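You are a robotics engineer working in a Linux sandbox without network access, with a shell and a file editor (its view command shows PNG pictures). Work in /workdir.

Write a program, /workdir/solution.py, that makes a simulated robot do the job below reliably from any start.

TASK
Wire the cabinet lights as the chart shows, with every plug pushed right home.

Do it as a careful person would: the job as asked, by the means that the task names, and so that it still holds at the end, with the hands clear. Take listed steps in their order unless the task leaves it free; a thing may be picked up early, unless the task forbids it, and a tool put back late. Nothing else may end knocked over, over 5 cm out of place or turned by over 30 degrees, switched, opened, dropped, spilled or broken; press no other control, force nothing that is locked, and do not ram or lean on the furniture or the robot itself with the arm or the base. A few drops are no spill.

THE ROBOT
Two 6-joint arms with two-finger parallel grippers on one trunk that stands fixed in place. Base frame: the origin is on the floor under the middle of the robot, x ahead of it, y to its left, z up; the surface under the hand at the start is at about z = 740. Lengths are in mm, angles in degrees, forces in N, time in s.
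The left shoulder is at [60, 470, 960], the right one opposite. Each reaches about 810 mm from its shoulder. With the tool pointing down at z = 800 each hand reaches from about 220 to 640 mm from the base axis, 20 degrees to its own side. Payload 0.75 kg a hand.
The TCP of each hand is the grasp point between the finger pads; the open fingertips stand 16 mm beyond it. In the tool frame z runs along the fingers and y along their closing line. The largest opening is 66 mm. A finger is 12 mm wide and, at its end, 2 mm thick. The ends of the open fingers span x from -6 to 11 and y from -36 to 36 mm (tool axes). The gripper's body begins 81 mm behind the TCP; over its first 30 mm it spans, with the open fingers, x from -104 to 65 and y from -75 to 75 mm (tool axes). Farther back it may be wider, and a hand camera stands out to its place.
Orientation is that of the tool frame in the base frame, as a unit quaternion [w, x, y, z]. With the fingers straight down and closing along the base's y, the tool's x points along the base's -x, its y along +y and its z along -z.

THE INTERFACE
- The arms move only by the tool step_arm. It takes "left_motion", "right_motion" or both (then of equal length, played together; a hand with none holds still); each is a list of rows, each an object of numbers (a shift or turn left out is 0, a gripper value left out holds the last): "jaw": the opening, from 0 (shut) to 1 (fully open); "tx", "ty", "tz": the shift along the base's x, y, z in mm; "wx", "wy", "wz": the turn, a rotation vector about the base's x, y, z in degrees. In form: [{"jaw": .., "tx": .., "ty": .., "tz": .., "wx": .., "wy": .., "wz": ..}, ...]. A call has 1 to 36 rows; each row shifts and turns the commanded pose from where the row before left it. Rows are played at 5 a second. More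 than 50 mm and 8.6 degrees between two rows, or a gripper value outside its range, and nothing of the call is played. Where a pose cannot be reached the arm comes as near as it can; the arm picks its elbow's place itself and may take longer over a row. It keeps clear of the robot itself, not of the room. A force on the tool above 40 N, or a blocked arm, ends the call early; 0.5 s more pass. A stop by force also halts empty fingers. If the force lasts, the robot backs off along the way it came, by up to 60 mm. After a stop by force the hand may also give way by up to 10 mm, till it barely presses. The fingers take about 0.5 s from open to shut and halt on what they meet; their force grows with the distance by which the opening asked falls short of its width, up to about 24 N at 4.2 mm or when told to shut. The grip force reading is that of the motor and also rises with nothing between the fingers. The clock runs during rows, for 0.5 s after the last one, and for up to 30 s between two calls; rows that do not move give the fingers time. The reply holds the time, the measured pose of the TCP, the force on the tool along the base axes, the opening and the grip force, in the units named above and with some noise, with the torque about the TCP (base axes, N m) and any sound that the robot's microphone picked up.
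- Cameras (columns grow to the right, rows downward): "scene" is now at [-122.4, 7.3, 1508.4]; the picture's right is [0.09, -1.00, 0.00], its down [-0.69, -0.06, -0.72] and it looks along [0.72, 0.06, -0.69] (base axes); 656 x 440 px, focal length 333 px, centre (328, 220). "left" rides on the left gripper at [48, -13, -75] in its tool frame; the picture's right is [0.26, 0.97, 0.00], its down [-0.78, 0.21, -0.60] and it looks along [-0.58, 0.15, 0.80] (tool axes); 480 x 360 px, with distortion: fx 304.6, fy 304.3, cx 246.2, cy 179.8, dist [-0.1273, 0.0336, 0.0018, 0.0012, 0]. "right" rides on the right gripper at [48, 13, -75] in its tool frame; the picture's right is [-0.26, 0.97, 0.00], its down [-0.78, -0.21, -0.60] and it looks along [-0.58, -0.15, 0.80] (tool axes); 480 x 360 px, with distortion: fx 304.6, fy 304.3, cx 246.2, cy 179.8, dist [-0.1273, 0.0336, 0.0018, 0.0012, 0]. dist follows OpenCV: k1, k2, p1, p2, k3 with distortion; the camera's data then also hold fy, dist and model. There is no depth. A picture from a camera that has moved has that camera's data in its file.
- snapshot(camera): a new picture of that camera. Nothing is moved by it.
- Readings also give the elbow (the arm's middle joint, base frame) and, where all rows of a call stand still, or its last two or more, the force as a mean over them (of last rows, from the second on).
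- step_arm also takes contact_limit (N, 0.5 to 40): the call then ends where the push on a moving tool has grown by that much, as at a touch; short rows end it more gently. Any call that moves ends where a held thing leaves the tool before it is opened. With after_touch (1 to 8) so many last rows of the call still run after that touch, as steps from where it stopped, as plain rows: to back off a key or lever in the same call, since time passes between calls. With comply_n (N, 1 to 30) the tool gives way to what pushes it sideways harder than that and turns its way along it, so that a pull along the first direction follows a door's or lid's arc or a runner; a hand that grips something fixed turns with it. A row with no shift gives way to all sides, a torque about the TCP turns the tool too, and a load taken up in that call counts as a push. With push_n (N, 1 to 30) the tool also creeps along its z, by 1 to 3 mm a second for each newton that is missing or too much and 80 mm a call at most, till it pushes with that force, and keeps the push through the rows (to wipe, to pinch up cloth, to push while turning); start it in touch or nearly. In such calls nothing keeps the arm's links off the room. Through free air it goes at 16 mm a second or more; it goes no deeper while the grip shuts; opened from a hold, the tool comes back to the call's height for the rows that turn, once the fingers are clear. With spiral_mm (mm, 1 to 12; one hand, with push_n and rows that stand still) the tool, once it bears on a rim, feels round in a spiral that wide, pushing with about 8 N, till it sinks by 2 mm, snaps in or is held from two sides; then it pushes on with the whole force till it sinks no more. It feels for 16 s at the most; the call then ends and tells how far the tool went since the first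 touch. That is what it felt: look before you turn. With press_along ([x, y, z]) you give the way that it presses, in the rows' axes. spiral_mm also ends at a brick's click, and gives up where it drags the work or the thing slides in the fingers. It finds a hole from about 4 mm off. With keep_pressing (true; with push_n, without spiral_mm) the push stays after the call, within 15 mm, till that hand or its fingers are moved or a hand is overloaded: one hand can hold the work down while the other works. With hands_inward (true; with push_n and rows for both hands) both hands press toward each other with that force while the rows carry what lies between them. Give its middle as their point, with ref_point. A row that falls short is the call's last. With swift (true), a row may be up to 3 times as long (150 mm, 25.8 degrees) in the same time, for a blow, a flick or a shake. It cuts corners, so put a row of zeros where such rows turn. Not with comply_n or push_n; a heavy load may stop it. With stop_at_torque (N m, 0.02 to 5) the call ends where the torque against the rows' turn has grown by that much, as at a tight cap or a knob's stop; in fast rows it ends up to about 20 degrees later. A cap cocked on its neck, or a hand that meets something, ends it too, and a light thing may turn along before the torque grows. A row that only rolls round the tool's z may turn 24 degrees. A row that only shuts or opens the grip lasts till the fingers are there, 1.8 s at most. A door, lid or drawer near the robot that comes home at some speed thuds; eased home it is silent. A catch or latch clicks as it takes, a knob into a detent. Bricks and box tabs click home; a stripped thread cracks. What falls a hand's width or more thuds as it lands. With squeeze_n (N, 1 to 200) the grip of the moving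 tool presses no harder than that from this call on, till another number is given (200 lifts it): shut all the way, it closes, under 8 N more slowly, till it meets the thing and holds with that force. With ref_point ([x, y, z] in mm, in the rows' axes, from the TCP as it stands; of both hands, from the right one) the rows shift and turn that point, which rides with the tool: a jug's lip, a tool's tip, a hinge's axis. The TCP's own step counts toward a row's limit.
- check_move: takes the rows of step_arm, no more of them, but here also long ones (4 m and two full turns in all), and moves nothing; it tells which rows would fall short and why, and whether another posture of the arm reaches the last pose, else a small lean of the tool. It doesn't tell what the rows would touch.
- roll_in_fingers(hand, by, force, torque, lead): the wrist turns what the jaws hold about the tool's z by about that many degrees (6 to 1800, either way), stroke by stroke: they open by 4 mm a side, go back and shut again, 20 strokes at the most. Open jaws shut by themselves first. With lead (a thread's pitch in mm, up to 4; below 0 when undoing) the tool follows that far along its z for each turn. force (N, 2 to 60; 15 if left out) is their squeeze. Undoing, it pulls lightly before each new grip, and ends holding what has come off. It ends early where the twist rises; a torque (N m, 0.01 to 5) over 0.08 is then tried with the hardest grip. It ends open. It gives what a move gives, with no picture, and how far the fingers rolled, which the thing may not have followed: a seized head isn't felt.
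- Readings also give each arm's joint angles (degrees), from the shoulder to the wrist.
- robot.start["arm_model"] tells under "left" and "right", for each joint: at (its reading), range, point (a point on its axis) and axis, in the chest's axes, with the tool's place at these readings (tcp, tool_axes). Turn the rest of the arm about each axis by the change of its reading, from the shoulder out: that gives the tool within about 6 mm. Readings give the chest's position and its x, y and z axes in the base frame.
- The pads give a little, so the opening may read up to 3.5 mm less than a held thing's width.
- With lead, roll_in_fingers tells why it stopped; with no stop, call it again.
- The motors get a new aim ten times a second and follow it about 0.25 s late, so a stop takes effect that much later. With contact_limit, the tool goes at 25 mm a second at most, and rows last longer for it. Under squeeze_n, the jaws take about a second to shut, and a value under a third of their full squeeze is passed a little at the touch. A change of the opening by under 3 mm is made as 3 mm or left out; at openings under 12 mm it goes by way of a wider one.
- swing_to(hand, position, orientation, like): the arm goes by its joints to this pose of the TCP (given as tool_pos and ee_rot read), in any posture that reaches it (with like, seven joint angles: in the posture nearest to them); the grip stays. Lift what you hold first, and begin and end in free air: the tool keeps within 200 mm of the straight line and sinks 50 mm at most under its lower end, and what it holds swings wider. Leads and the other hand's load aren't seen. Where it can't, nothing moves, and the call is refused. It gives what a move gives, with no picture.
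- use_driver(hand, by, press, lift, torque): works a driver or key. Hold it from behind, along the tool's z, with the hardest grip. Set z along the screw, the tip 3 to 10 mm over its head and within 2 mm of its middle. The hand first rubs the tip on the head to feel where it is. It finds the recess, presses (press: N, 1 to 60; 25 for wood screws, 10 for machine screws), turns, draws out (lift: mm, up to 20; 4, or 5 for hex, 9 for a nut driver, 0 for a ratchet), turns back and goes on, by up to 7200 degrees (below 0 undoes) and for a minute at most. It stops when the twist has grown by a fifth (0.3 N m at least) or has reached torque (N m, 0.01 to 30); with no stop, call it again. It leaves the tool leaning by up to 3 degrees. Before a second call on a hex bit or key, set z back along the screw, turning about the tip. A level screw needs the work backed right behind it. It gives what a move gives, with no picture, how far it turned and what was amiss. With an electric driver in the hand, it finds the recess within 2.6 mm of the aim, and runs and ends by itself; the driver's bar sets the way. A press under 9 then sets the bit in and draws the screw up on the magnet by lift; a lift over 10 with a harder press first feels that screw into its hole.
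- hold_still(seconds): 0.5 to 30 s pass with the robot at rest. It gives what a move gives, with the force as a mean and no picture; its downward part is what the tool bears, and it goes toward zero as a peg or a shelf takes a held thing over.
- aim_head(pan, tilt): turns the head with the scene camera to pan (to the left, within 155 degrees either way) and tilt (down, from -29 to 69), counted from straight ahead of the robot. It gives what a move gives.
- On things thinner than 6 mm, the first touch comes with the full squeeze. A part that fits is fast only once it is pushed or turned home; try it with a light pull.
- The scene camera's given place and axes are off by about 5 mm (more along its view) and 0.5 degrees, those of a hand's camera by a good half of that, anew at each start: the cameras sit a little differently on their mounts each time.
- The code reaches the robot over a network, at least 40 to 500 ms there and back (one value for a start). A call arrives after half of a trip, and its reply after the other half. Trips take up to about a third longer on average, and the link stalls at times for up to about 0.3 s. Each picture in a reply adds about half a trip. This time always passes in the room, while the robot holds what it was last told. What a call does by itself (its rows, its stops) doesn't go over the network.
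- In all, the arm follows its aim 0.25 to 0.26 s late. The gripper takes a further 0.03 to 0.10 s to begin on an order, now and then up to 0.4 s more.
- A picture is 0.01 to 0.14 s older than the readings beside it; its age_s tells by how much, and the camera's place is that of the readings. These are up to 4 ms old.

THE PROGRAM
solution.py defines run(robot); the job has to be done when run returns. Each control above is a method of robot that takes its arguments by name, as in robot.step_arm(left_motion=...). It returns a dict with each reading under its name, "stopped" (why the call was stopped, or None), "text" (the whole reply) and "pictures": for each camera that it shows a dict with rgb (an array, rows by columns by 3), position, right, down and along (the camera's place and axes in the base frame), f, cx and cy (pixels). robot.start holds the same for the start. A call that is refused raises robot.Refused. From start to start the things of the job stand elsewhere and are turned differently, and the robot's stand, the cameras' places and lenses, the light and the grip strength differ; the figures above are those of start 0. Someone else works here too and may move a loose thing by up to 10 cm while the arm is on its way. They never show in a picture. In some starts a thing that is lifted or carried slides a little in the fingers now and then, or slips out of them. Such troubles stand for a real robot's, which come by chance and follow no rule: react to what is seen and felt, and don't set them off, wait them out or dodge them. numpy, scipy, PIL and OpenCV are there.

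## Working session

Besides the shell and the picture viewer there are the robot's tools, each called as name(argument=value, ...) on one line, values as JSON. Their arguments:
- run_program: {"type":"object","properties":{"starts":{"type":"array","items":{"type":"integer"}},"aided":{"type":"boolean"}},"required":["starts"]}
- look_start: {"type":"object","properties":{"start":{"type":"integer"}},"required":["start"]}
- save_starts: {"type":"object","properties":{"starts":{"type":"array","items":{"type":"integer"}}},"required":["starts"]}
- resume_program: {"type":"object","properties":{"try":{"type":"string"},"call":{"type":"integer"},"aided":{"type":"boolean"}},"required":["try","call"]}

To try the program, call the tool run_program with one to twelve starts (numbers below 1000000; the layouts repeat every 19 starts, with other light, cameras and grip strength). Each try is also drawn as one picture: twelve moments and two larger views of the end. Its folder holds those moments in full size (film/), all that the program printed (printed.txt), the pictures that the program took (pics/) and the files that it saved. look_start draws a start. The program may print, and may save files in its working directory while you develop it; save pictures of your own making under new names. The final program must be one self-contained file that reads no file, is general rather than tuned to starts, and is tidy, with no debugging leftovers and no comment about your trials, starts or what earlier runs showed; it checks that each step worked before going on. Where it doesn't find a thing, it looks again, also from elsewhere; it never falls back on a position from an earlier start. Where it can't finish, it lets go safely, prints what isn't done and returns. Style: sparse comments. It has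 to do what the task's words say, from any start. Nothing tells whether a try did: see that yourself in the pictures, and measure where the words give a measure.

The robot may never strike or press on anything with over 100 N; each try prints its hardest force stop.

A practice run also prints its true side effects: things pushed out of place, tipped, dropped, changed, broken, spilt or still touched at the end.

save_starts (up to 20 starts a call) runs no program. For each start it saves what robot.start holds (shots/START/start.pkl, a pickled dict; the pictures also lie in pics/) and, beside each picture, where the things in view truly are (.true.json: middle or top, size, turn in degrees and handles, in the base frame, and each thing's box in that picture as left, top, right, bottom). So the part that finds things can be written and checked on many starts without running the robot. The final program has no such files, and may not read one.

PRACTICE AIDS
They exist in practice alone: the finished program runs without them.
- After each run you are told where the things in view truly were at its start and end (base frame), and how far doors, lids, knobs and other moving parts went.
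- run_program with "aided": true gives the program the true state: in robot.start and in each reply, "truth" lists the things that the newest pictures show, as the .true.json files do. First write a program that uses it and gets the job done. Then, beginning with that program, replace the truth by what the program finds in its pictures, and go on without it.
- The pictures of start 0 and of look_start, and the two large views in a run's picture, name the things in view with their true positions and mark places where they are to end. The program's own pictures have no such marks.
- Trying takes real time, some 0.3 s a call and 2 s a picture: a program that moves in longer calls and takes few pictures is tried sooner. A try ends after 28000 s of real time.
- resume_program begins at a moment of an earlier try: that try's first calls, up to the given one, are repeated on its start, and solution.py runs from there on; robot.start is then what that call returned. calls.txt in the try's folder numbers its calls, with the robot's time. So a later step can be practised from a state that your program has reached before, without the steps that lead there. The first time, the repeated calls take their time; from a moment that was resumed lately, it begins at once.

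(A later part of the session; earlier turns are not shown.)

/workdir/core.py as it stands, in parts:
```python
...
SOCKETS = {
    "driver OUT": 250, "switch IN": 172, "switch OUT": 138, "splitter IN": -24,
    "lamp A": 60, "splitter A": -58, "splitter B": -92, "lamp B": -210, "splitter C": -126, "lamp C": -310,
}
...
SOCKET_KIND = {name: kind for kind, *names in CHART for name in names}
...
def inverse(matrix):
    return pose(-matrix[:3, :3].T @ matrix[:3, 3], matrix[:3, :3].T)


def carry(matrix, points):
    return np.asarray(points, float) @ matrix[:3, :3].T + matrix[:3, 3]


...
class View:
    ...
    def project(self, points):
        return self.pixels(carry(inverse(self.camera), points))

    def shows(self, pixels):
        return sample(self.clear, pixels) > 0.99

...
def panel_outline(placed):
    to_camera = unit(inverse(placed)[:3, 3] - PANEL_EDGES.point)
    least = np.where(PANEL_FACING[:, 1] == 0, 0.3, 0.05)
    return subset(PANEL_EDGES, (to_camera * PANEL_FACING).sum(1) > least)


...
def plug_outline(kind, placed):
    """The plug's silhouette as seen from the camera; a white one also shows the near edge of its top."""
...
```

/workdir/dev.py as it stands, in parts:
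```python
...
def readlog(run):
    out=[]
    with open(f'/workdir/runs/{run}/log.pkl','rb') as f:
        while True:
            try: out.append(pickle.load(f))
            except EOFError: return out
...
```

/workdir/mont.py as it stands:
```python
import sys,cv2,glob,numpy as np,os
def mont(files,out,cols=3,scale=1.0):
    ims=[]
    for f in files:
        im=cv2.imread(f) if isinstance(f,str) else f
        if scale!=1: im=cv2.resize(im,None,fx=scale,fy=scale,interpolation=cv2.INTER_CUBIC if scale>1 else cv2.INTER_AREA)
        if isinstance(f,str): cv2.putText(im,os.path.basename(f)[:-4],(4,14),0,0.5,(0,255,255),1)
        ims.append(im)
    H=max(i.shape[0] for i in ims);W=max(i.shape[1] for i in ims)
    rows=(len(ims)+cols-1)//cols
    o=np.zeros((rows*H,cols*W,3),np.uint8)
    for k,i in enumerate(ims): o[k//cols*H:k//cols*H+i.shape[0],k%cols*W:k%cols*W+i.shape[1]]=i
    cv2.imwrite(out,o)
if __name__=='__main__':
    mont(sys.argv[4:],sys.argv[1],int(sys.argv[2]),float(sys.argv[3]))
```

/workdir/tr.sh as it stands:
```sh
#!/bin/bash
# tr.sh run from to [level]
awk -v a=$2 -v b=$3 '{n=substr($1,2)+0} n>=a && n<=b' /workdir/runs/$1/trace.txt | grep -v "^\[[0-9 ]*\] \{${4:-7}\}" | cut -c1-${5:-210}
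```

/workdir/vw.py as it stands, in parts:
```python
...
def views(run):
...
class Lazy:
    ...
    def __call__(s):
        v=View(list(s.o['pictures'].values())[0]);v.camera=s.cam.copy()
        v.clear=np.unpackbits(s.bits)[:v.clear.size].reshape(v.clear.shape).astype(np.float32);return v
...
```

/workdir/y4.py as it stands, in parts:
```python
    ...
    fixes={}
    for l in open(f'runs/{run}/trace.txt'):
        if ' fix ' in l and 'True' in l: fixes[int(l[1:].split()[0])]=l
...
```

View /workdir/v/a.png

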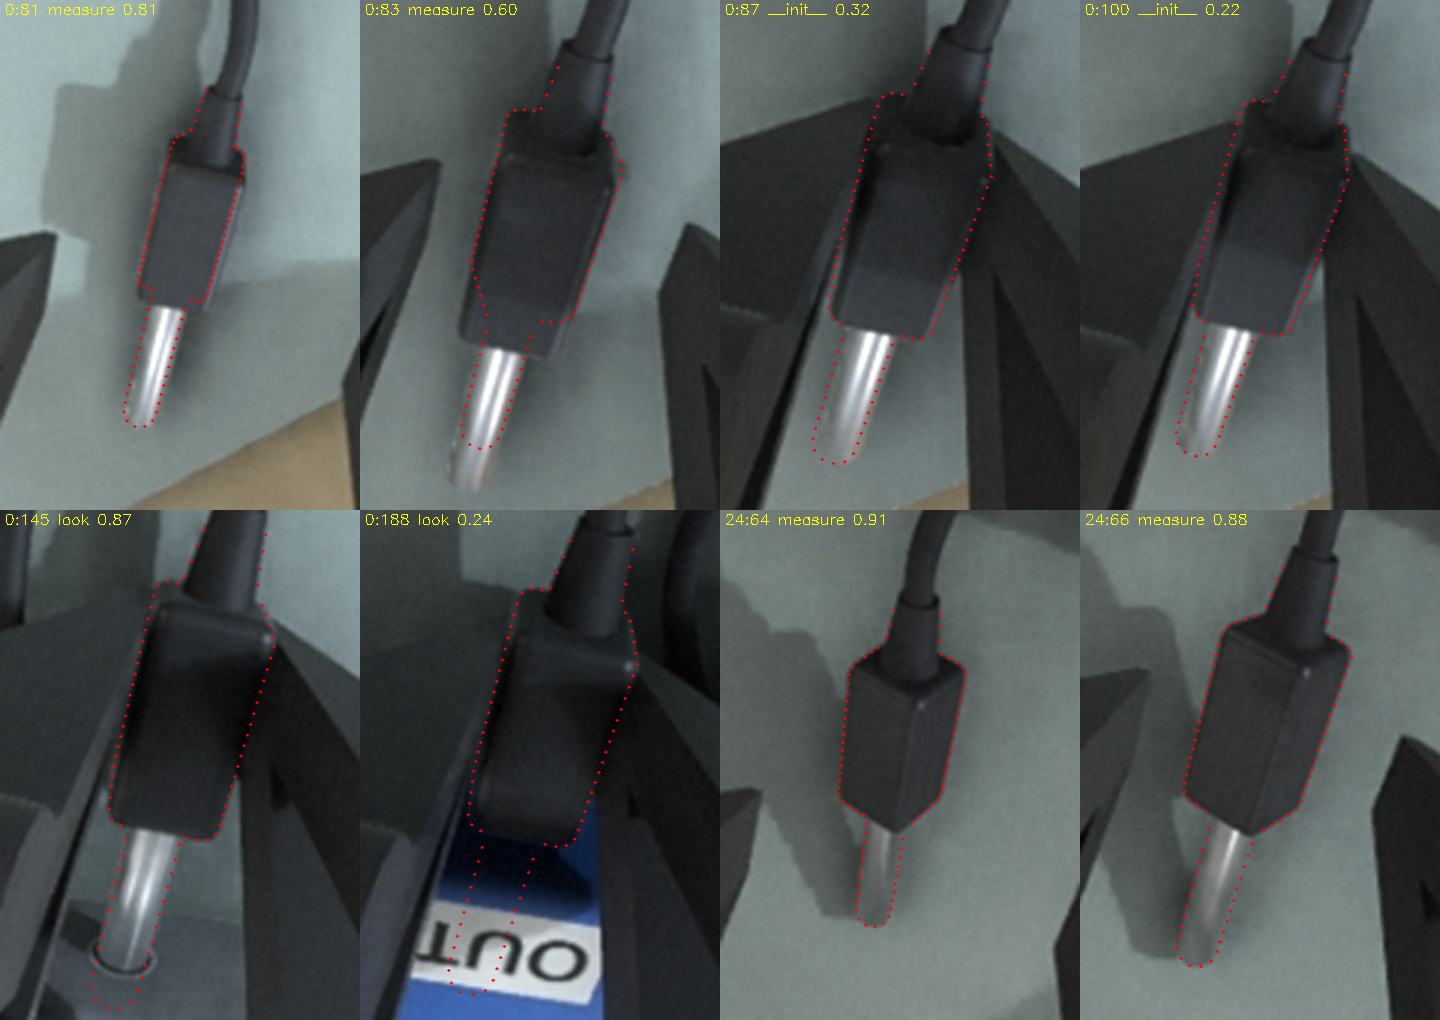

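```bash
cd /workdir && ./tr.sh 009_start0 104 137 5 170 | tail -22; for r in 0:300:311 9:345:358 9:430:444; do IFS=: read s a b <<< $r; echo == $s; ./tr.sh 009_start$s $a $b 5 170; done
```

```text
[104 148] plugs 0.0 [149.2 298.2   6.5] h38 d0 0.82 31 [];
[104 148] FIND ('black', ['driver OUT'], 'switch IN') [149.2 298.2   6.5] h38 d0 driver OUT
[106 153]   measure [152.6 303.9  -7.5] h38 d0 | err [  1.5   4.  -13.5] true d0
[111 158]   measure [147.5 299.    6.5] h40 d16 | err [-4.1 -0.8 -2.2] true d0
[114 163]    press left 3 [489.8, 369.8, 774.6] [-3.9, 0.53, 3.97]
[116 165] grasp left 4 12.1 scale 1.000 [-2.8 -0.1 10.1] [151.7 301.5   3.5] h40 d17 | err [-0.   1.8 -5.4] true d0
[120 172] carry_over done
[124 181]    press right 20 [277.9, 128.5, 776.6] [1.94, -2.55, 14.01]
[124 181] hold_panel done
[136 190]    press left 7 [302.1, 319.5, 777.8] [-9.0, 2.91, 0.25]
[137 190] enter done
== 0
[302 399] enter done
[303 402]    press left 15 [318.5, 127.9, 788.0] [-17.74, 8.95, 5.74]
[304 406]    press left 20 [319.0, 127.9, 788.0] [-25.1, 9.29, 5.72]
[305 409]    press left 24 [319.6, 127.8, 787.8] [-29.87, 9.28, 5.27]
[307 413]    press left 26 [320.1, 127.9, 787.8] [-32.41, 9.46, 5.48]
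[309 417]    press left 27 [320.7, 127.8, 787.8] [-33.66, 9.55, 4.68]
[310 417] push_home TROUBLE the plug does not go home
[310 417] connect TROUBLE the plug does not go home
== 9
[354 501] enter done
[355 504]    press left 15 [379.2, 89.5, 784.9] [-18.31, 10.03, 5.52]
[356 508]    press left 20 [382.4, 89.5, 784.5] [-26.14, 9.89, 5.72]
[357 511]    press left 24 [382.1, 89.4, 784.9] [-30.88, 9.48, 5.95] stopped in row 11 (left hand): the force on the tool passed its limit at 40 N (the readings are from 
[357 511] push_home TROUBLE the plug does not go home
[357 511] connect TROUBLE the plug does not go home
== 9
[439 599]    press left 7 [363.1, -30.9, 779.6] [-10.07, 5.83, 5.68]
[440 599]   TOUCH scale 0.995 [  0.3 -59.8  10.9]
[441 604]    press left 10 [368.4, -30.1, 776.4] [-16.17, 11.14, 4.57] the left tool went since the first touch: [5.3, 1.1, -3.5] stopped in row 10 (left hand): it sank a
[442 604] enter done
[443 606]    press left 15 [368.2, -31.3, 777.1] [-15.46, 19.71, 1.47] stopped in row 6 (left hand): the force on the tool passed its limit at 40 N (the readings are from
[443 606] push_home TROUBLE the plug does not go home
[443 606] connect TROUBLE the plug does not go home
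```

```bash
cd /workdir && ./tr.sh 009_start0 243 310 7 150 | grep -v "^\[[0-9 ]*\]       " | sed -e 's/  */ /g' -e 's/look True held/L/' -e 's/the left tool went since the first touch/went/' ; ./tr.sh 009_start9 428 443 7 400 | sed -e 's/  */ /g' -e 's/look True held/L/'
```

```text
[243 344] measure [212. 30.5 6.5] h0 d0 | err [-1. -0.5 0.5] true d0
[248 350] press left 3 [550.4, 95.6, 780.9] [6.08, -5.05, -0.49]
[250 352] grasp left 8 12.1 scale 0.975 [ 3.5 -0.5 10.3] [210.9 28. 8.7] h0 d-0 | err [-2.1 0.1 1.7] true d0
[252 357] L [ 3.7 -0.5 10.4] tip [-7.3 61.8 57.9] h-0 d-2 | err [-3.3 -2.1 2.2] true d-1
[254 359] carry_over done
[258 367] press right 20 [277.7, -62.3, 775.4] [2.02, -4.68, 17.19]
[258 367] hold_panel done
[259 367] L [ 3.9 -0.5 10.3] tip [-10.5 58.2 12.4] h-0 d0 | err [-3.5 -1.7 2.4] true d1
[261 369] L [ 4. -0.5 10.2] tip [-4.6 60. 11.6] h0 d-0 | err [-3.6 -2.1 1.5] true d1
[263 370] L [ 4. -0.6 10.1] tip [-2.1 59.8 11.5] h0 d-0 | err [-3.1 -1.3 2.4] true d1
[265 372] L [ 4. -0.6 10. ] tip [-2.3 59.9 11.4] h-1 d0 | err [-3.3 -1.9 2.5] true d1
[267 373] L [ 4. -0.6 10. ] tip [-2.3 59.7 11.5] h0 d0 | err [-3.3 -1.5 2.6] true d1
[268 375] press left 7 [309.8, 128.2, 783.0] [-12.39, 4.98, 1.36]
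[269 375] L [ 4. -0.6 10. ] tip [-2.5 59.4 11.8] h0 d0 | err [-3.5 -1.7 3. ] true d2
[269 375] TOUCH scale 1.008 [-0.5 59.9 9.1]
[276 382] L [ 2.5 -0.1 13. ] tip [-7.7 61.9 10.3] h0 d0 | err [-1.7 -1.1 0.3] true d1
[278 383] L [ 2.4 -0.1 13.1] tip [-5. 60.2 11.8] h0 d0 | err [-1. -0.8 -0.2] true d1
[280 384] L [ 2.4 -0.1 13.1] tip [-1.5 60. 13.4] h0 d-0 | err [-1.5 -1.1 -0.7] true d1
[282 385] L [ 2.3 -0.1 13.1] tip [-2.7 58.9 12.6] h0 d0 | err [-1.7 -1.1 -0.3] true d1
[284 387] L [ 2.3 -0.1 13.1] tip [-2.3 58.8 13. ] h-0 d-0 | err [-1.3 -1. -0.2] true d1
[286 388] L [ 2.3 -0.1 13.1] tip [-2.8 60.3 12.1] h-0 d-0 | err [-1.8 -1.7 -0. ] true d1
[288 389] L [ 2.3 -0.2 13. ] tip [-1.1 61.6 10.8] h-0 d1 | err [-1.1 -1.3 0.1] true d2
[290 391] L [ 2.3 -0.1 13.2] tip [-2.9 59.7 10.6] h-0 d-0 | err [-0.9 -1.3 -0.5] true d1
[292 392] L [ 2.3 -0.1 13.3] tip [-2.6 60.8 10. ] h-0 d-0 | err [-0.6 -1.1 -1. ] true d2
[294 393] L [ 2.2 -0.1 13.3] tip [-1.9 59.3 12.7] h0 d-0 | err [-0.9 -0.8 -0.3] true d2
[296 395] L [ 1.4 0.1 14.2] tip [ 0.5 59.9 13.3] h-1 d-2 | err [-0.5 -0.8 -0.8] true d2
[298 396] L [ 1.4 0.1 14.3] tip [ 2.9 60. 13.4] h0 d0 | err [-0.1 -1. -1.6] true d4
[300 397] L [ 1.3 0.1 14.4] tip [ 3.8 60. 13.3] h0 d0 | err [-0.2 -1. -1.7] true d4
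[302 399] L [ 1.4 0.1 14.4] tip [ 5.5 59.9 13. ] h0 d-0 | err [-0.5 -1.2 -1.1] true d3
[302 399] enter done
[303 402] press left 15 [318.5, 127.9, 788.0] [-17.74, 8.95, 5.74]
[304 406] press left 20 [319.0, 127.9, 788.0] [-25.1, 9.29, 5.72]
[305 409] press left 24 [319.6, 127.8, 787.8] [-29.87, 9.28, 5.27]
[306 409] L [ 1.6 -0. 14.3] tip [ 8.1 59.8 11.9] h-0 d2 | err [ 0.2 -1. -2.1] true d5
[307 413] press left 26 [320.1, 127.9, 787.8] [-32.41, 9.46, 5.48]
[308 413] L [ 1.8 -0.1 14.2] tip [ 8.4 59.7 11.8] h-1 d3 | err [-0.5 -1. -2.1] true d4
[309 417] press left 27 [320.7, 127.8, 787.8] [-33.66, 9.55, 4.68]
[310 417] L [ 1.9 -0.1 14. ] tip [ 8.8 59.7 11.7] h-1 d3 | err [-0.2 -1. -1.2] true d4
[310 417] push_home TROUBLE the plug does not go home
[310 417] connect TROUBLE the plug does not go home
[428 590] L [-1.1 -0.2 9. ] tip [ -4. -57.3 6.7] h-0 d0 | err [-1. -1.2 -0.2] true d0
[430 591] L [-1.1 -0.2 8.9] tip [ -2.6 -57.6 10.9] h0 d0 | err [-1.6 -0.7 -0. ] true d0
[432 593] L [-1.1 -0.2 8.8] tip [ -2.4 -57.6 12.2] h0 d-0 | err [-1.4 -0.7 0.2] true d0
[434 594] L [-1.1 -0.2 8.8] tip [ -0.4 -58.5 15.3] h-0 d-0 | err [-1.4 -1.4 0.3] true d0
[436 596] L [-1. -0.2 8.9] tip [ -0.4 -60.4 17.3] h0 d0 | err [-1.4 -1.4 0.4] true d0
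[438 597] L [-1.1 -0.2 8.9] tip [ -0.4 -61.2 15.8] h-0 d0 | err [-1.4 -1.2 -0.1] true d0
[439 599] press left 7 [363.1, -30.9, 779.6] [-10.07, 5.83, 5.68]
[440 599] L [-1. -0.1 8.6] tip [ 0.1 -59.8 11.2] h-0 d-0 | err [-0.9 -1.7 0.1] true d-2
[440 599] TOUCH scale 0.995 [ 0.3 -59.8 10.9]
[441 604] press left 10 [368.4, -30.1, 776.4] [-16.17, 11.14, 4.57] the left tool went since the first touch: [5.3, 1.1, -3.5] stopped in row 10 (left hand): it sank and bears again, or is held from two sides; the commanded pose is now the measured one
[442 604] L [-0.1 -0.1 7.7] tip [ 3.5 -58.4 14.7] h-0 d-14 | err [-0.8 -1.4 -0.1] true d-10
[442 604] enter done
[443 606] press left 15 [368.2, -31.3, 777.1] [-15.46, 19.71, 1.47] stopped in row 6 (left hand): the force on the tool passed its limit at 40 N (the readings are from after the stop); the commanded pose is now the measured one
[443 606] push_home TROUBLE the plug does not go home
[443 606] connect TROUBLE the plug does not go home
```

```bash
cd /workdir && cat > y14.py <<'E'
import sys,numpy as np
from dev import readlog
from core import SOCKETS,SOCKET_KIND
for r in sys.argv[1:]:
    L=readlog(r);print(r,end=': ')
    def depths(T):
        b=[x for x in T if x['name']=='light panel']
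        return T
    b=[x for x in L[0][2]['truth'] if x['name']=='light panel'][0]['centre'];org=np.array([b[0]-63,b[1]+10,758.])
    for n,(name,k,o) in enumerate(L):
        if name=='step_arm' and 'snap' in o['text']:
            h='left' if 'left_motion' in k else 'right';p=np.array(o[h+'_tool_pos'])-org
            m=next((m for m in range(n,len(L)) if L[m][0]=='snapshot'),None)
            if m is None: continue
            T=L[m][2]['truth'];P=[(np.array(t['centre'])-org,t) for t in T if t['name'].endswith('plug')]
            q,t=min(P,key=lambda q:np.linalg.norm(q[0]-p))
            print(f"{n}+{m-n} F{k.get('push_n')} {t['name'][0]}{q[0]:.0f}",end='; ')
    print()
E
python y14.py 009_start{0,9,17,24,33}; grep -h "depth" runs/009_start17/trace.txt runs/009_start33/trace.txt runs/009_start24/trace.txt| cut -c1-45 | paste -sd' '; ./tr.sh 009_start9 199 222 9 150
```

```text
009_start0: 71+1 F15 b-4; 187+1 F24 b-2; 231+1 F15 b-2; 369+1 F20 w-10; 424+1 F15 w-11; 462+1 F15 w-10; 507+1 F15 w-11; 
009_start9: 45+1 F20 b-3; 85+1 F20 b-3; 125+1 F24 b-2; 178+1 F15 b-2; 484+1 F20 w-11; 523+1 F20 w-11; 571+1 F20 w-11; 
009_start17: 46+1 F20 b-3; 104+1 F20 b-3; 154+1 F20 b-3; 193+1 F20 b-2; 261+1 F15 w-11; 402+1 F20 w-10; 491+1 F20 w-10; 578+1 F15 w-10; 630+1 F20 w-11; 
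009_start24: 56+1 F24 b-3; 179+1 F24 b2; 222+1 F24 b1; 273+1 F20 b1; 352+1 F15 w-8; 441+1 F15 w-8; 521+1 F20 w-8; 566+1 F15 w-9; 
009_start33: 54+1 F20 b-1; 100+1 F20 b-1; 140+1 F24 b-1; 197+1 F15 b-2; 247+1 F24 w-10; 310+1 F15 w-10; 483+1 F15 w-11; 
[551 1124] depth lamp B 13.985486406508102 [551 1124] depth splitter A 13.92316129863024 [551 1124] depth splitter IN 30.0819790924449 [553 1127] depth lamp A 11.721558005860846 [553 1127] depth switch OUT None [553 1127] depth switch IN 29.985238837267794 [555 1130] depth driver OUT 30.04304942235639 [561 1136] depth lamp A 10.464787211891903 [585 1182] depth switch OUT None [587 1183] depth switch OUT None [731 1456] depth lamp C 14.400108294548911 [731 1456] depth lamp B 14.165845122780173 [734 1463] depth splitter B 14.16036807282092 [734 1463] depth splitter A 13.91083142193535 [734 1463] depth splitter IN 29.8733649736321 [734 1463] depth lamp A 11.09385334008456 [736 1467] depth switch OUT None [736 1467] depth switch IN 30.131941971553033 [736 1467] depth driver OUT 30.14701379139177 [742 1475] depth lamp A 10.613257668024175 [764 1517] depth switch OUT None [766 1519] depth switch OUT 29.92680717905338
[199 300]       fix left  True [ 0.5 -0.4  0.6  0.1 -0.1  0.1]
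[199 300] plugs 0.0 [167.6  43.5   6.5] h-15 d-0 0.88 67 [];
[199 300] FIND ('white', ['lamp A', 'splitter A'], None) [167.6  43.5   6.5] h-15 d-0 lamp A
[201 305]       fix left  False [0. 0. 0. 0. 0. 0.]
[201 305]       fit [-0.9  1.   0.7 -0.  -0.   0.5] 0.84
[201 305]       fit [ 1.3  0.7 -1.4 -1.6 -3.  -0.4] 0.82
[201 305]   measure [167.3  44.4   6.5] h-15 d-0 | err [-1.8  0.9  0.5] true d0
[202 306]       settle [-1.3  0.  -1.   0.2 -0.1 -0.5]
[203 306]       fix left  False [0. 0. 0. 0. 0. 0.]
[203 306]       fit [-0.1  0.2  0.2  0.   0.  -0.3] 0.71
[203 306]       fit [ 0.5  0.1 -0.4 -0.2 -1.3 -0.6] 0.82
[203 306]   measure [167.5  44.6   6.5] h-15 d-1 | err [-1.6  1.   0.5] true d0
[204 308]       settle [-0.7 -0.6  0.3 -0.3  0.4 -0.1]
[205 310]    press left 3 [555.1, 73.1, 775.5] [-1.92, 0.77, 6.13]
[207 312]       fit [ 1.3 -0.5  0.4  0.4  1.6  0.1] 0.62
[207 312] grasp left 16 11.8 scale 1.000 [-1.9 -0.1 10.9] [169.   44.8   6.9] h-16 d0 | err [-0.1  0.3 -0.1] true d0
[209 316]       fit [ 0.2 -0.   0.   0.   0.1 -0.1] 0.67
[209 316]       fit [ 0.8 -0.1 -0.1  0.   1.2 -0.1] 0.77
[209 316]       fix left  False [0. 0. 0. 0. 0. 0.]
[209 316]     look False held [-2.1 -0.2 10.9] tip [-9.4 51.3 58.9] h-2 d-2 | err [-0.3 -0.8  0. ] true d-2
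[212 319] follow_panel done
[214 322]       fit [ 0.  -0.1 -0.1  0.   0.1 -0.1] 0.74
[214 322]       fit [ 0.2 -0.1  0.1 -0.   0.9 -0.1] 0.77
[214 322]       fix left  False [0. 0. 0. 0. 0. 0.]
[214 322]     look False held [-2.1 -0.2 11. ] tip [-10.5  58.2  60.6] h0 d-1 | err [ 1.5 -2.9  0.3] true d-1
[214 322] carry_over TROUBLE the socket is not to be seen
[214 322] connect TROUBLE the socket is not to be seen
[216 326]    press left 3 [332.6, 91.3, 776.8] [1.08, -0.76, 3.89]
[220 332] let_go done
[222 334]       fix left  True [-1.1  3.2 -1.   0.1  0.4 -0. ]
[222 334] plugs 0.0 [-64.   35.1   6.5] h-40 d0 0.91 5 []; [-112.5  292.3    6.5] h62 d0 0.52 5 [];
[222 334] FIND ('white', ['lamp A', 'splitter A'], None) [-64.   35.1   6.5] h-40 d0 lamp A
```

```bash
cd /workdir && python - <<'E'
from vw import *
ims=[]
for run,n in (('009_start33',553),('009_start33',561),('009_start33',585),('009_start33',736),('009_start9',209),('009_start9',214)):
    V=[w for w in views(run) if w[0]==n and w[1]=='fix'];v=V[-1][4]()
    im=v.rgb[:,:,::-1].astype(np.uint8).copy()
    o=panel_outline(inverse(v.camera));U=v.project(o.point)
    for u in U[v.shows(U)]: cv2.circle(im,tuple((u*16).astype(int)),8,(0,0,255),-1,cv2.LINE_AA,4)
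    cv2.putText(im,f'{run} {n}',(4,14),0,0.5,(0,255,255),1);ims.append(im)
mont(ims,'v/a.png',3)
L=readlog('009_start33');org=np.array([448-63,141,758.])
for n in (248,553,736): print([ (np.array(t['centre'])-org).tolist() for t in L[n][2]['truth'] if t['name']=='white plug' and abs(t['centre'][1]-201)<8])
E
```

```text
Traceback (most recent call last):
  File "<stdin>", line 4, in <module>
IndexError: list index out of range
```

View /workdir/v/a.png

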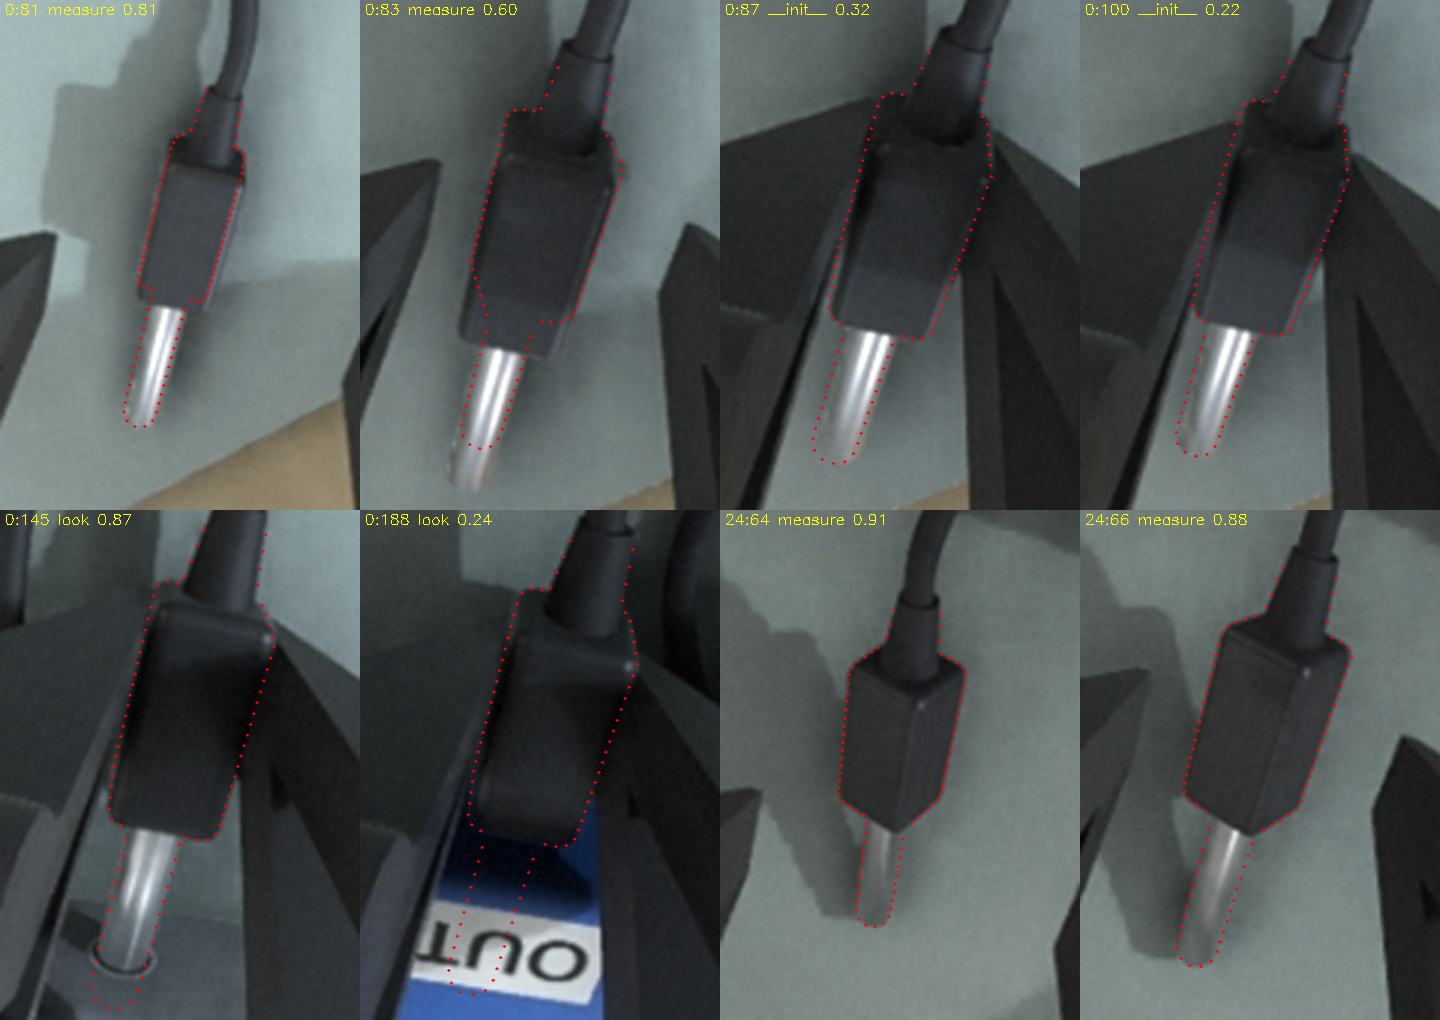

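```bash
cd /workdir && cat > y15.py <<'E'
import sys
from vw import *
ims=[]
for spec in sys.argv[1:]:
    run,calls=spec.split(':');V=views(run)
    for n in map(int,calls.split(',')):
        W=[w for w in V if w[0]<=n and w[1] in('fix','find')];w=W[-1];v=w[4]()
        im=v.rgb[:,:,::-1].astype(np.uint8).copy()
        o=panel_outline(inverse(v.camera));U=v.project(o.point)
        for u in U[v.shows(U)]: cv2.circle(im,tuple((u*16).astype(int)),6,(0,0,255),-1,cv2.LINE_AA,4)
        for x in V:
            if x[0]==w[0] and x[1]=='find':
                for kind,P,sh,cab in x[3][1]:
                    for u in v.project(carry(P,plug_outline(kind,inverse(v.camera)@P).point)): cv2.circle(im,tuple((u*16).astype(int)),6,(0,255,0),-1,cv2.LINE_AA,4)
                    for u in v.project(np.c_[cab,np.full(len(cab),x[3][0]+4)]): cv2.circle(im,tuple((u*16).astype(int)),10,(255,0,255),-1,cv2.LINE_AA,4)
        cv2.putText(im,f'{run} {w[0]}',(4,14),0,0.5,(0,255,255),1);ims.append(im)
mont(ims,'v/a.png',3);print('ok')
E
python y15.py 009_start33:553,561,585,736 009_start9:209,214; python - <<'E'
from dev import readlog
import numpy as np
L=readlog('009_start33');org=np.array([448-63,141,758.])
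for n in range(248,740):
    if L[n][0]=='snapshot' and n in (248,253,316,553,555,736): print(n,[ (np.array(t['centre'])-org).tolist() for t in L[n][2]['truth'] if t['name']=='white plug' and abs(t['centre'][1]-201)<8])
E
```

```text
ok
248 [[-10.0, 62.0, 14.0]]
253 [[-11.0, 61.0, 14.0]]
316 [[-11.0, 62.0, 14.0]]
553 [[-13.0, 62.0, 14.0]]
555 [[-13.0, 62.0, 14.0]]Traceback (most recent call last):
  File "<stdin>", line 5, in <module>
IndexError: list index out of range
```

View /workdir/v/a.png

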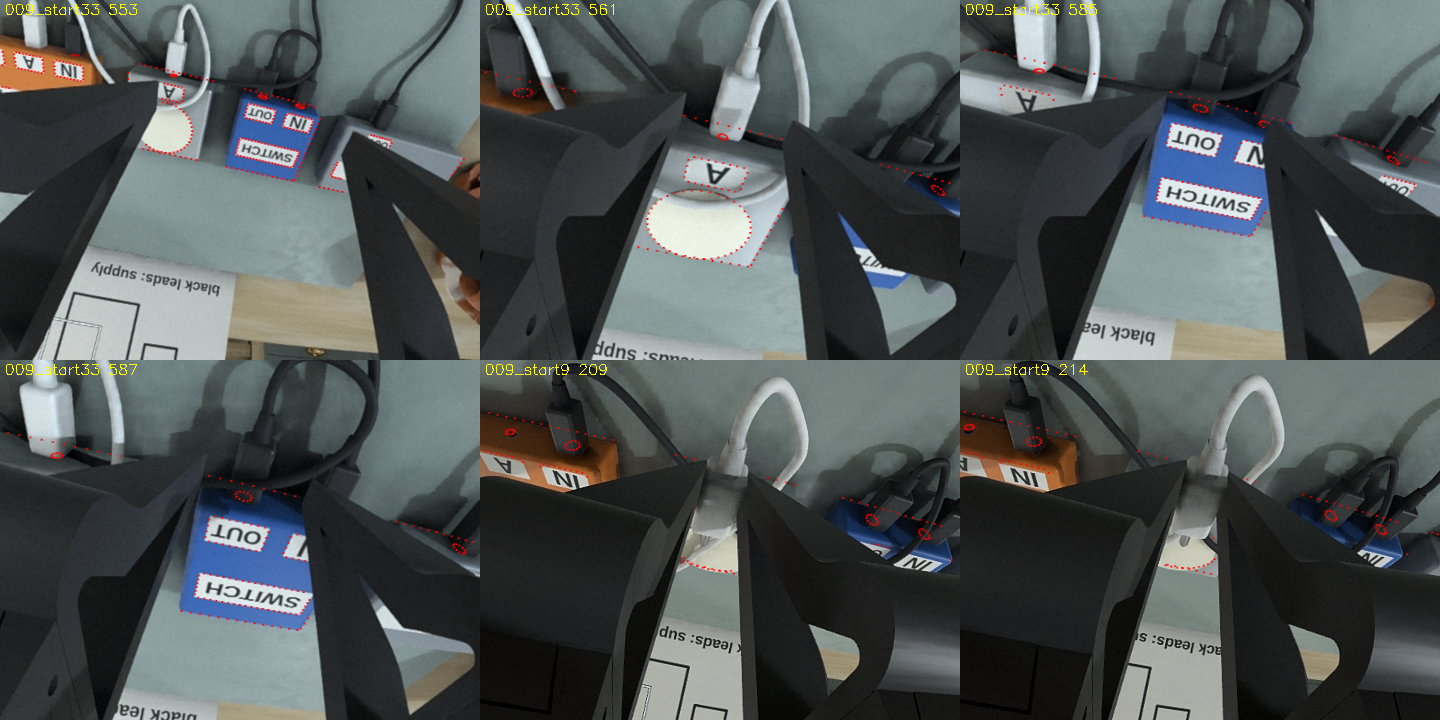

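```bash
cd /workdir && cat > y16.py <<'E'
import sys,re
from vw import *
ims=[]
for run in sys.argv[2:]:
    L=readlog(run);first=None;row=[]
    for l in open(f'runs/{run}/trace.txt'):
        n=int(l[1:].split()[0])
        if ' FIND ' in l: first=('None)' in l)==(sys.argv[1]=='1');name=' '.join(l.split()[-2:])
        if 'hold_panel done' in l and first:
            m=next(m for m in range(n,len(L)) if L[m][0]=='snapshot')
            im=list(L[m][2]['pictures'].values())[0]['rgb'][0:200,90:390,::-1].copy()
            im=np.clip(255*(im/255.)**0.7,0,255).astype(np.uint8)
            cv2.putText(im,f'{run[9:]}:{m} {name}',(4,194),0,0.5,(0,255,255),1);row.append(im)
    ims+=(row+[np.zeros((200,300,3),np.uint8)]*5)[:5]
mont(ims,'v/a.png',5);print('ok')
E
python y16.py 1 009_start0 009_start17 009_start24 009_start33
```

```text
ok
```

View /workdir/v/a.png

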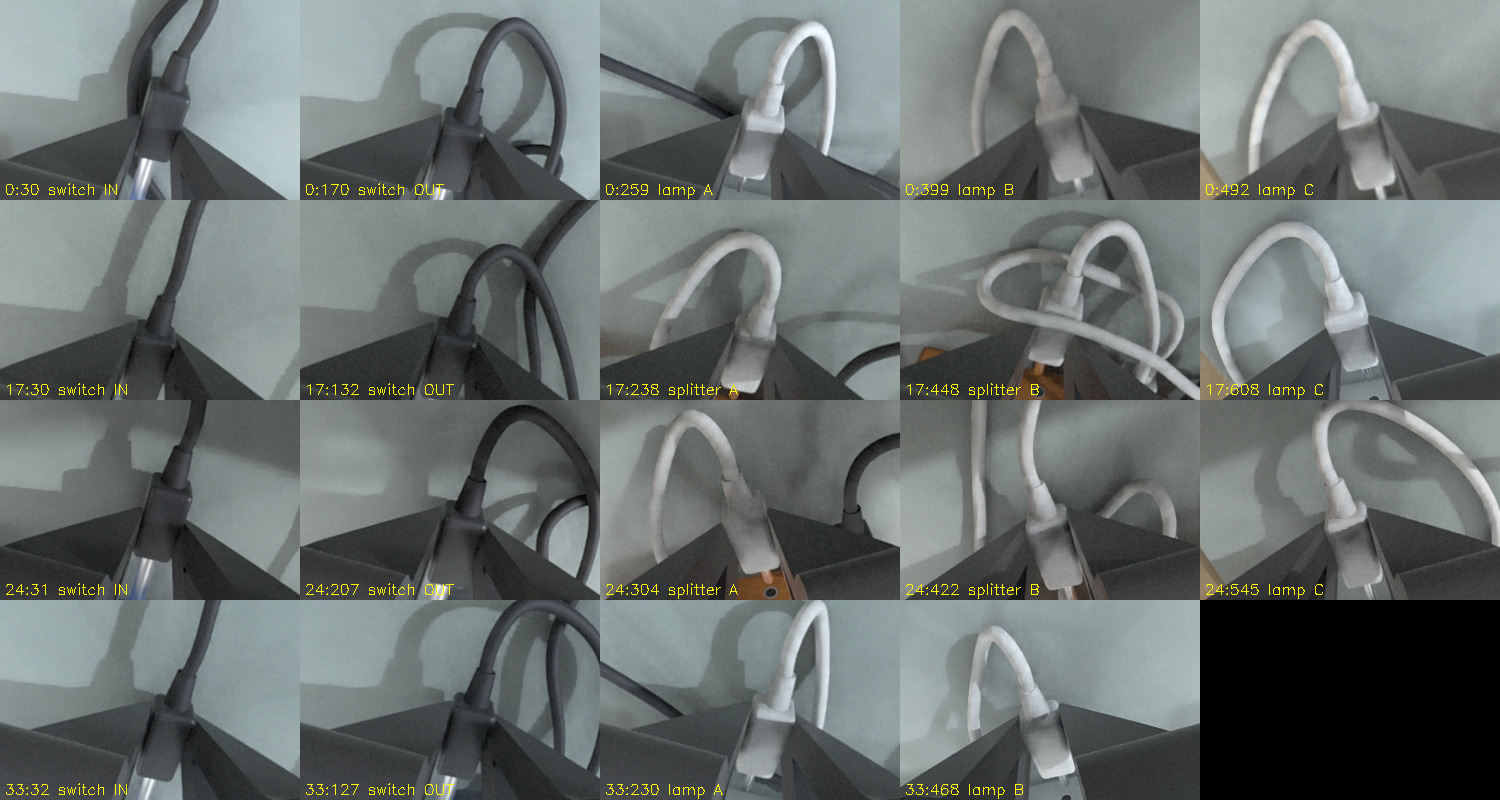

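```bash
cd /workdir && ./tr.sh 009_start24 572 594 5 170; python y15.py 009_start24:572,586,594 009_start9:131,145 009_start33:326
```

```text
[572 947] plugs 0.0 [ 165.4 -355.     6.5] h-32 d-0 0.90 40 [];
[572 947] FIND ('white', ['splitter C'], 'lamp C') [ 165.4 -355.     6.5] h-32 d-0 splitter C
[574 953]   measure [ 167.1 -357.     6.5] h-32 d-0 | err [-1.2 -1.   0.5] true d0
[577 956]   measure [ 166.7 -357.3    6.5] h-32 d-0 | err [-1.6 -1.4  0.5] true d0
[582 964]    press right 3 [448.4, -333.9, 783.4] [6.05, 3.55, 11.72]
[584 966] grasp right 4 11.9 scale 0.970 [-7.9  0.4 18. ] [ 163.6 -361.6    7.4] h-31 d0 | err [-1.7 -1.6  0.4] true d0
[586 972] look TROUBLE the plug lies askew in the fingers
[586 972] carry_over TROUBLE the plug lies askew in the fingers
[586 972] connect TROUBLE the plug lies askew in the fingers
[588 977]    press right 3 [231.5, -107.9, 786.8] [7.05, -4.64, 5.35]
[592 985] let_go done
[594 986] plugs 0.0 [ -12.5 -212.2    6.5] h0 d-0 1.00 79 []; [-12.5 -90.8   6.5] h-0 d-0 0.92 12 []; [ -47.2 -153.3   12. ] h-159 d6 0.91 40 [];
[594 986] FIND ('white', ['splitter C'], 'lamp C') [ -47.2 -153.3   12. ] h-159 d6 splitter C
ok
```

View /workdir/v/a.png

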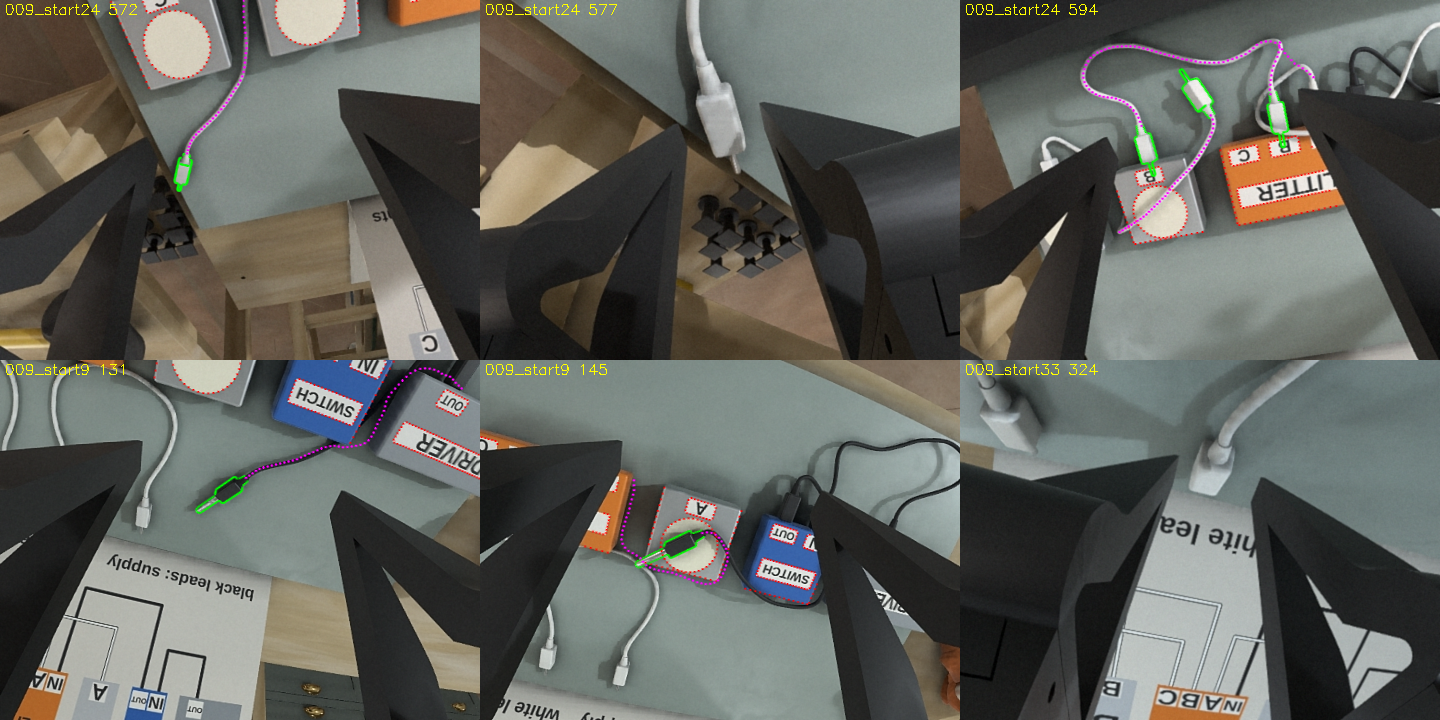

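```bash
cd /workdir && ./tr.sh 009_start24 577 584 9 150; grep -h "^\[[0-9 ]*\] grasp [lr]" runs/009_start{0,9,17,24,33}/trace.txt | sed -e 's/\[ */[/g' -e 's/  */ /g' | awk '{print substr($4,1,1) $5, $8, $9, $11}' | paste -sd';' ; ./tr.sh 009_start17 322 334 7 190;  ./tr.sh 009_start9 246 258 7 150
```

```text
[577 956]       fix right  False [0. 0. 0. 0. 0. 0.]
[577 956]       fit [-0.8  0.2  1.3  0.   0.  -0.1] 0.80
[577 956]       fit [-0.4 -0.3  0.4 -0.6 -1.3  0.1] 0.85
[577 956]   measure [ 166.7 -357.3    6.5] h-32 d-0 | err [-1.6 -1.4  0.5] true d0
[581 962]       settle [ 3.4  0.8  6.   0.  -1.   0.5]
[582 964]    press right 3 [448.4, -333.9, 783.4] [6.05, 3.55, 11.72]
[584 966]       fit [ 1.  -0.7 -2.1  0.1  0.2  0.2] 0.60
[584 966] grasp right 4 11.9 scale 0.970 [-7.9  0.4 18. ] [ 163.6 -361.6    7.4] h-31 d0 | err [-1.7 -1.6  0.4] true d0
l4 0.970 [9. 14.2];l4 1.000 [-2.8 10.1];l4 1.008 [-0.6 10.3];l4 1.000 [2.2 12.3];l8 0.975 [3.5 10.3];l12 1.004 [-2.7 11.9];r4 0.980 [0.1 10.3];r8 1.016 [-0.1 10.8];r4 1.003 [-2.9 10.5];r4 1.012 [0.4 10.3];r4 1.000 [1.7 10.2];l4 1.019 [0.9 10.2];l4 1.000 [-0.8 12.5];l6 1.018 [-2.2 10.7];l4 1.010 [0.7 10.3];l4 1.012 [2.3 10.1];l40 1.000 [-5.3 16.9];l16 1.000 [-1.9 10.9];l4 1.000 [-1.5 4.9];l4 0.978 [4. 10.;l14 0.991 [-2.9 12.3];r10 1.008 [-1.2 11.3];r6 1.008 [0.9 10.5];r4 0.992 [-1.6 10.4];r4 1.013 [-1. 10.3];r4 1.000 [0.2 8.3];r4 1.000 [3.8 8.2];r4 0.971 [5.6 9.9];l4 1.010 [-2.5 10.5];l4 1.000 [-0.2 10.3];l4 1.011 [-1.8 10.4];l4 1.010 [0.2 10.2];l24 1.000 [-1.9 15.7];l16 0.992 [-0.5 12.;l4 0.970 [0.5 12.9];l4 1.000 [-1.3 11.7];l36 1.000 [-3.6 14.8];l16 0.970 [8.3 15.5];l28 1.000 [-1. 13.7];l14 1.018 [-1.3 11.9];r4 0.986 [-3.5 10.5];r14 0.976 [5.9 10.;r12 1.016 [0.6 11.2];r4 0.990 [-0.3 10.3];r28 1.000 [-2.5 11.6];r4 1.004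 [0.5 10.3];l4 0.970 [7.9 11.6];l4 1.000 [-1. 10.];l4 1.019 [-1.2 10.3];l4 1.000 [0.3 7.3];r14 0.995 [2.8 10.8];l4 0.986 [-2.5 10.4];r4 0.986 [-2.8 10.5];r4 1.011 [-1.5 10.4];r4 0.993 [-2. 10.5];r4 0.970 [-7.9 18.;l4 1.017 [-1.3 10.4];l4 1.000 [-0.4 10.7];l4 1.010 [-0.5 10.3];l4 1.011 [-3.8 10.6];l8 1.022 [0. 10.9];l10 0.998 [-3.1 11.6];r34 1.000 [-5. 15.;r16 1.023 [-2.8 12.6];r32 0.970 [2. 14.5];r16 0.970 [3.3 11.8]
[327 467]     look True held [ 3.7 -0.7  8.1] tip [-7.5 62.2 12.8] h0 d0 | err [-5.5 -1.9  3.8] true d-8
[329 468]     look True held [ 3.8 -0.7  8. ] tip [-4.3 63.9 12.9] h1 d-0 | err [-5.3 -2.4  3.8] true d-8
[331 470]     look True held [ 3.8 -0.7  7.9] tip [-4.2 63.7 12.6] h0 d0 | err [-5.2 -2.4  3.7] true d-8
[332 472]    !! left stopped in row 2 (left hand): the force on the tool passed its limit at 40 N (the readings are from after the stop); the commanded pose is now the measured one
[332 472] enter TROUBLE the left hand was stopped on its way
[332 472] connect TROUBLE the left hand was stopped on its way
[334 476]    press left 3 [344.2, 228.0, 788.4] [2.93, -2.72, 2.16]
[246 368]     look True held [ 0.5 -0.5  2.4] tip [-2.6 59.7 11.7] h-0 d0 | err [ 0.4 -0.2 -1.2] true d-4
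[248 369]     look True held [ 0.5 -0.4  2.3] tip [ 0.8 61.1 11.8] h-0 d0 | err [ 0.8  0.2 -1.2] true d-4
[250 371]     look True held [ 0.5 -0.4  2.3] tip [ 1.7 60.1 11.7] h0 d0 | err [ 0.7 -0.1 -1.1] true d-3
[252 372]     look True held [ 0.5 -0.4  2.3] tip [ 1.7 60.  11.8] h0 d0 | err [ 0.7 -0.1 -1.1] true d-3
[254 374]     look True held [ 0.6 -0.3  2.3] tip [ 1.6 59.9 11.9] h0 d0 | err [ 0.6 -0.1 -1. ] true d-3
[255 376]    press left 7 [366.8, 86.0, 776.4] [-14.41, 10.35, 4.91]
[256 376]     look True held [ 0.6 -0.3  2.3] tip [ 1.5 59.9 11.9] h0 d0 | err [-0.5 -0.1 -1. ] true d-3
[256 376]   TOUCH scale 0.984 [ 0.8 59.7 13.1]
[257 392]    press left 10 [374.8, 85.2, 779.9] [-16.51, 9.31, 2.68] the left tool went since the first touch: [9.4, -0.8, 4.0] stopped in row 10 (lef
[258 392] look TROUBLE the plug lies askew in the fingers
[258 392] enter TROUBLE the plug lies askew in the fingers
[258 392] connect TROUBLE the plug lies askew in the fingers
```

```bash
cd /workdir && cat > exp5.py <<'E'
import numpy as np
def run(robot):
    def show(tag,o):
        x=[l for l in o['text'].split('\n') if not l.startswith(('left','right','chest','head ','time','stops so'))]
        T=robot.snapshot(camera='left')['truth'];p=np.array(o['left_tool_pos'])
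        t=min((t for t in T if t['name'].endswith('plug')),key=lambda t:np.linalg.norm(np.array(t['centre'])-p))
        b=[t for t in T if t['name']=='light panel'][0]['centre']
        print(tag,o['time_s'],p,o.get('left_mean force'),np.array(t['centre'])-[b[0]-63,b[1]+10,758],90-t['tilt'],*[l[:90] for l in x])
        return 'snap' in o['text']
    show('start',robot.step_arm(left_motion=[{'tx':0.0}]*3))
    for F,r in ((12,2),(15,4),(20,4),(22,6),(24,4)):
        a=np.linspace(0,4*np.pi,25);R=r*np.minimum(1,np.minimum(a,a[-1]-a)/(np.pi/2))
        P=np.c_[0.6*R*np.sin(a),R*np.cos(a)]
        rows=[{'tx':0.0}]*4+[{'ty':float(d[0]),'tz':float(d[1])} for d in np.diff(P,axis=0)]+[{'tx':0.0}]*2
        if show(f'F{F} r{r}',robot.step_arm(left_motion=rows,push_n=F,press_along=[1,0,0])): break
E
cp exp5.py solution.py; head -3 runs/009_start0/calls.txt; grep -n "^14[4-6] \|^30[9] \|^31[01] " runs/009_start0/calls.txt | cut -c1-100
```

```text
1 3.8 s step_arm
2 7.0 s step_arm
3 10.1 s step_arm
144:144 208.2 s step_arm
145:145 208.3 s snapshot
146:146 209.8 s step_arm
309:309 416.6 s step_arm
310:310 416.8 s snapshot
311:311 418.3 s step_arm
```

resume_program(try="009_start0", call=145, aided=true)

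```text
start 0: the program ran to its end; ended at 236 s after 12 calls; force stops 2, the hardest at 40 N; side effects: cl black0 a is still touched; cl black0 lead is still touched; picture: runs/010_start0/film.png
truly, at the start (base frame, mm): black lead middle [463.0, 350.0, 761.0]; black plug middle [562.0, 390.0, 764.0], turned -90.0 degrees; black plug middle [562.0, 310.0, 764.0], turned -90.0 degrees; black lead middle [463.0, 205.0, 761.0]; black plug middle [562.0, 245.0, 764.0], turned -90.0 degrees; black plug middle [562.0, 165.0, 764.0], turned -90.0 degrees; white lead middle [463.0, 60.0, 761.0]; white plug middle [554.0, 100.0, 764.0], turned -90.0 degrees; white plug middle [554.0, 20.0, 764.0], turned -90.0 degrees; white lead middle [463.0, -85.0, 761.0]; white plug middle [554.0, -45.0, 764.0], turned -90.0 degrees; white plug middle [554.0, -125.0, 764.0], turned -90.0 degrees; white lead middle [463.0, -230.0, 761.0]; white plug middle [554.0, -190.0, 764.0], turned -90.0 degrees; white plug middle [554.0, -270.0, 764.0], turned -90.0 degrees; light panel middle [403.0, 60.0, 762.0], turned -90.0 degrees
truly, at the end (base frame, mm): black lead middle [318.0, 272.0, 770.0]; black plug middle [328.0, 321.0, 770.0], turned 90.0 degrees; black plug middle [337.0, 243.0, 771.0], turned -90.0 degrees; black lead middle [463.0, 205.0, 761.0]; black plug middle [563.0, 246.0, 764.0], turned -90.0 degrees; black plug middle [563.0, 166.0, 764.0], turned -90.0 degrees; white lead middle [463.0, 60.0, 761.0]; white plug middle [555.0, 101.0, 764.0], turned -90.0 degrees; white plug middle [555.0, 21.0, 764.0], turned -90.0 degrees; white lead middle [463.0, -85.0, 761.0]; white plug middle [555.0, -44.0, 764.0], turned -90.0 degrees; white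 plug middle [554.0, -124.0, 764.0], turned -90.0 degrees; white lead middle [463.0, -230.0, 761.0]; white plug middle [554.0, -189.0, 764.0], turned -90.0 degrees; white plug middle [554.0, -269.0, 764.0], turned -90.0 degrees; light panel middle [404.0, 61.0, 762.0], turned -90.0 degrees
start 209.6 [306.  319.4 777.5] [-36.3, 4.98, 7.85] [-23. 250.  11.] -4
F12 r2 216.4 [306.1 319.6 777.6] [-21.53, 0.02, 4.46] [-24. 250.  11.] -4
F15 r4 223.3 [306.5 320.1 777.9] [-24.14, 2.3, 2.34] [-23. 251.  11.] -4
F20 r4 230.1 [317.  319.7 779.9] [-30.69, 4.76, 7.84] [-14. 250.  12.] -1
F22 r6 233.1 [317.7 319.6 779.4] None [-13. 250.  12.] -1 stopped in row 11 (left hand): the force on the tool passed its limit at 40 N (the reading
F24 r4 236.0 [319.3 318.9 777.9] None [-13. 250.  12.] -1 stopped in row 11 (left hand): the force on the tool passed its limit at 40 N (the reading
```

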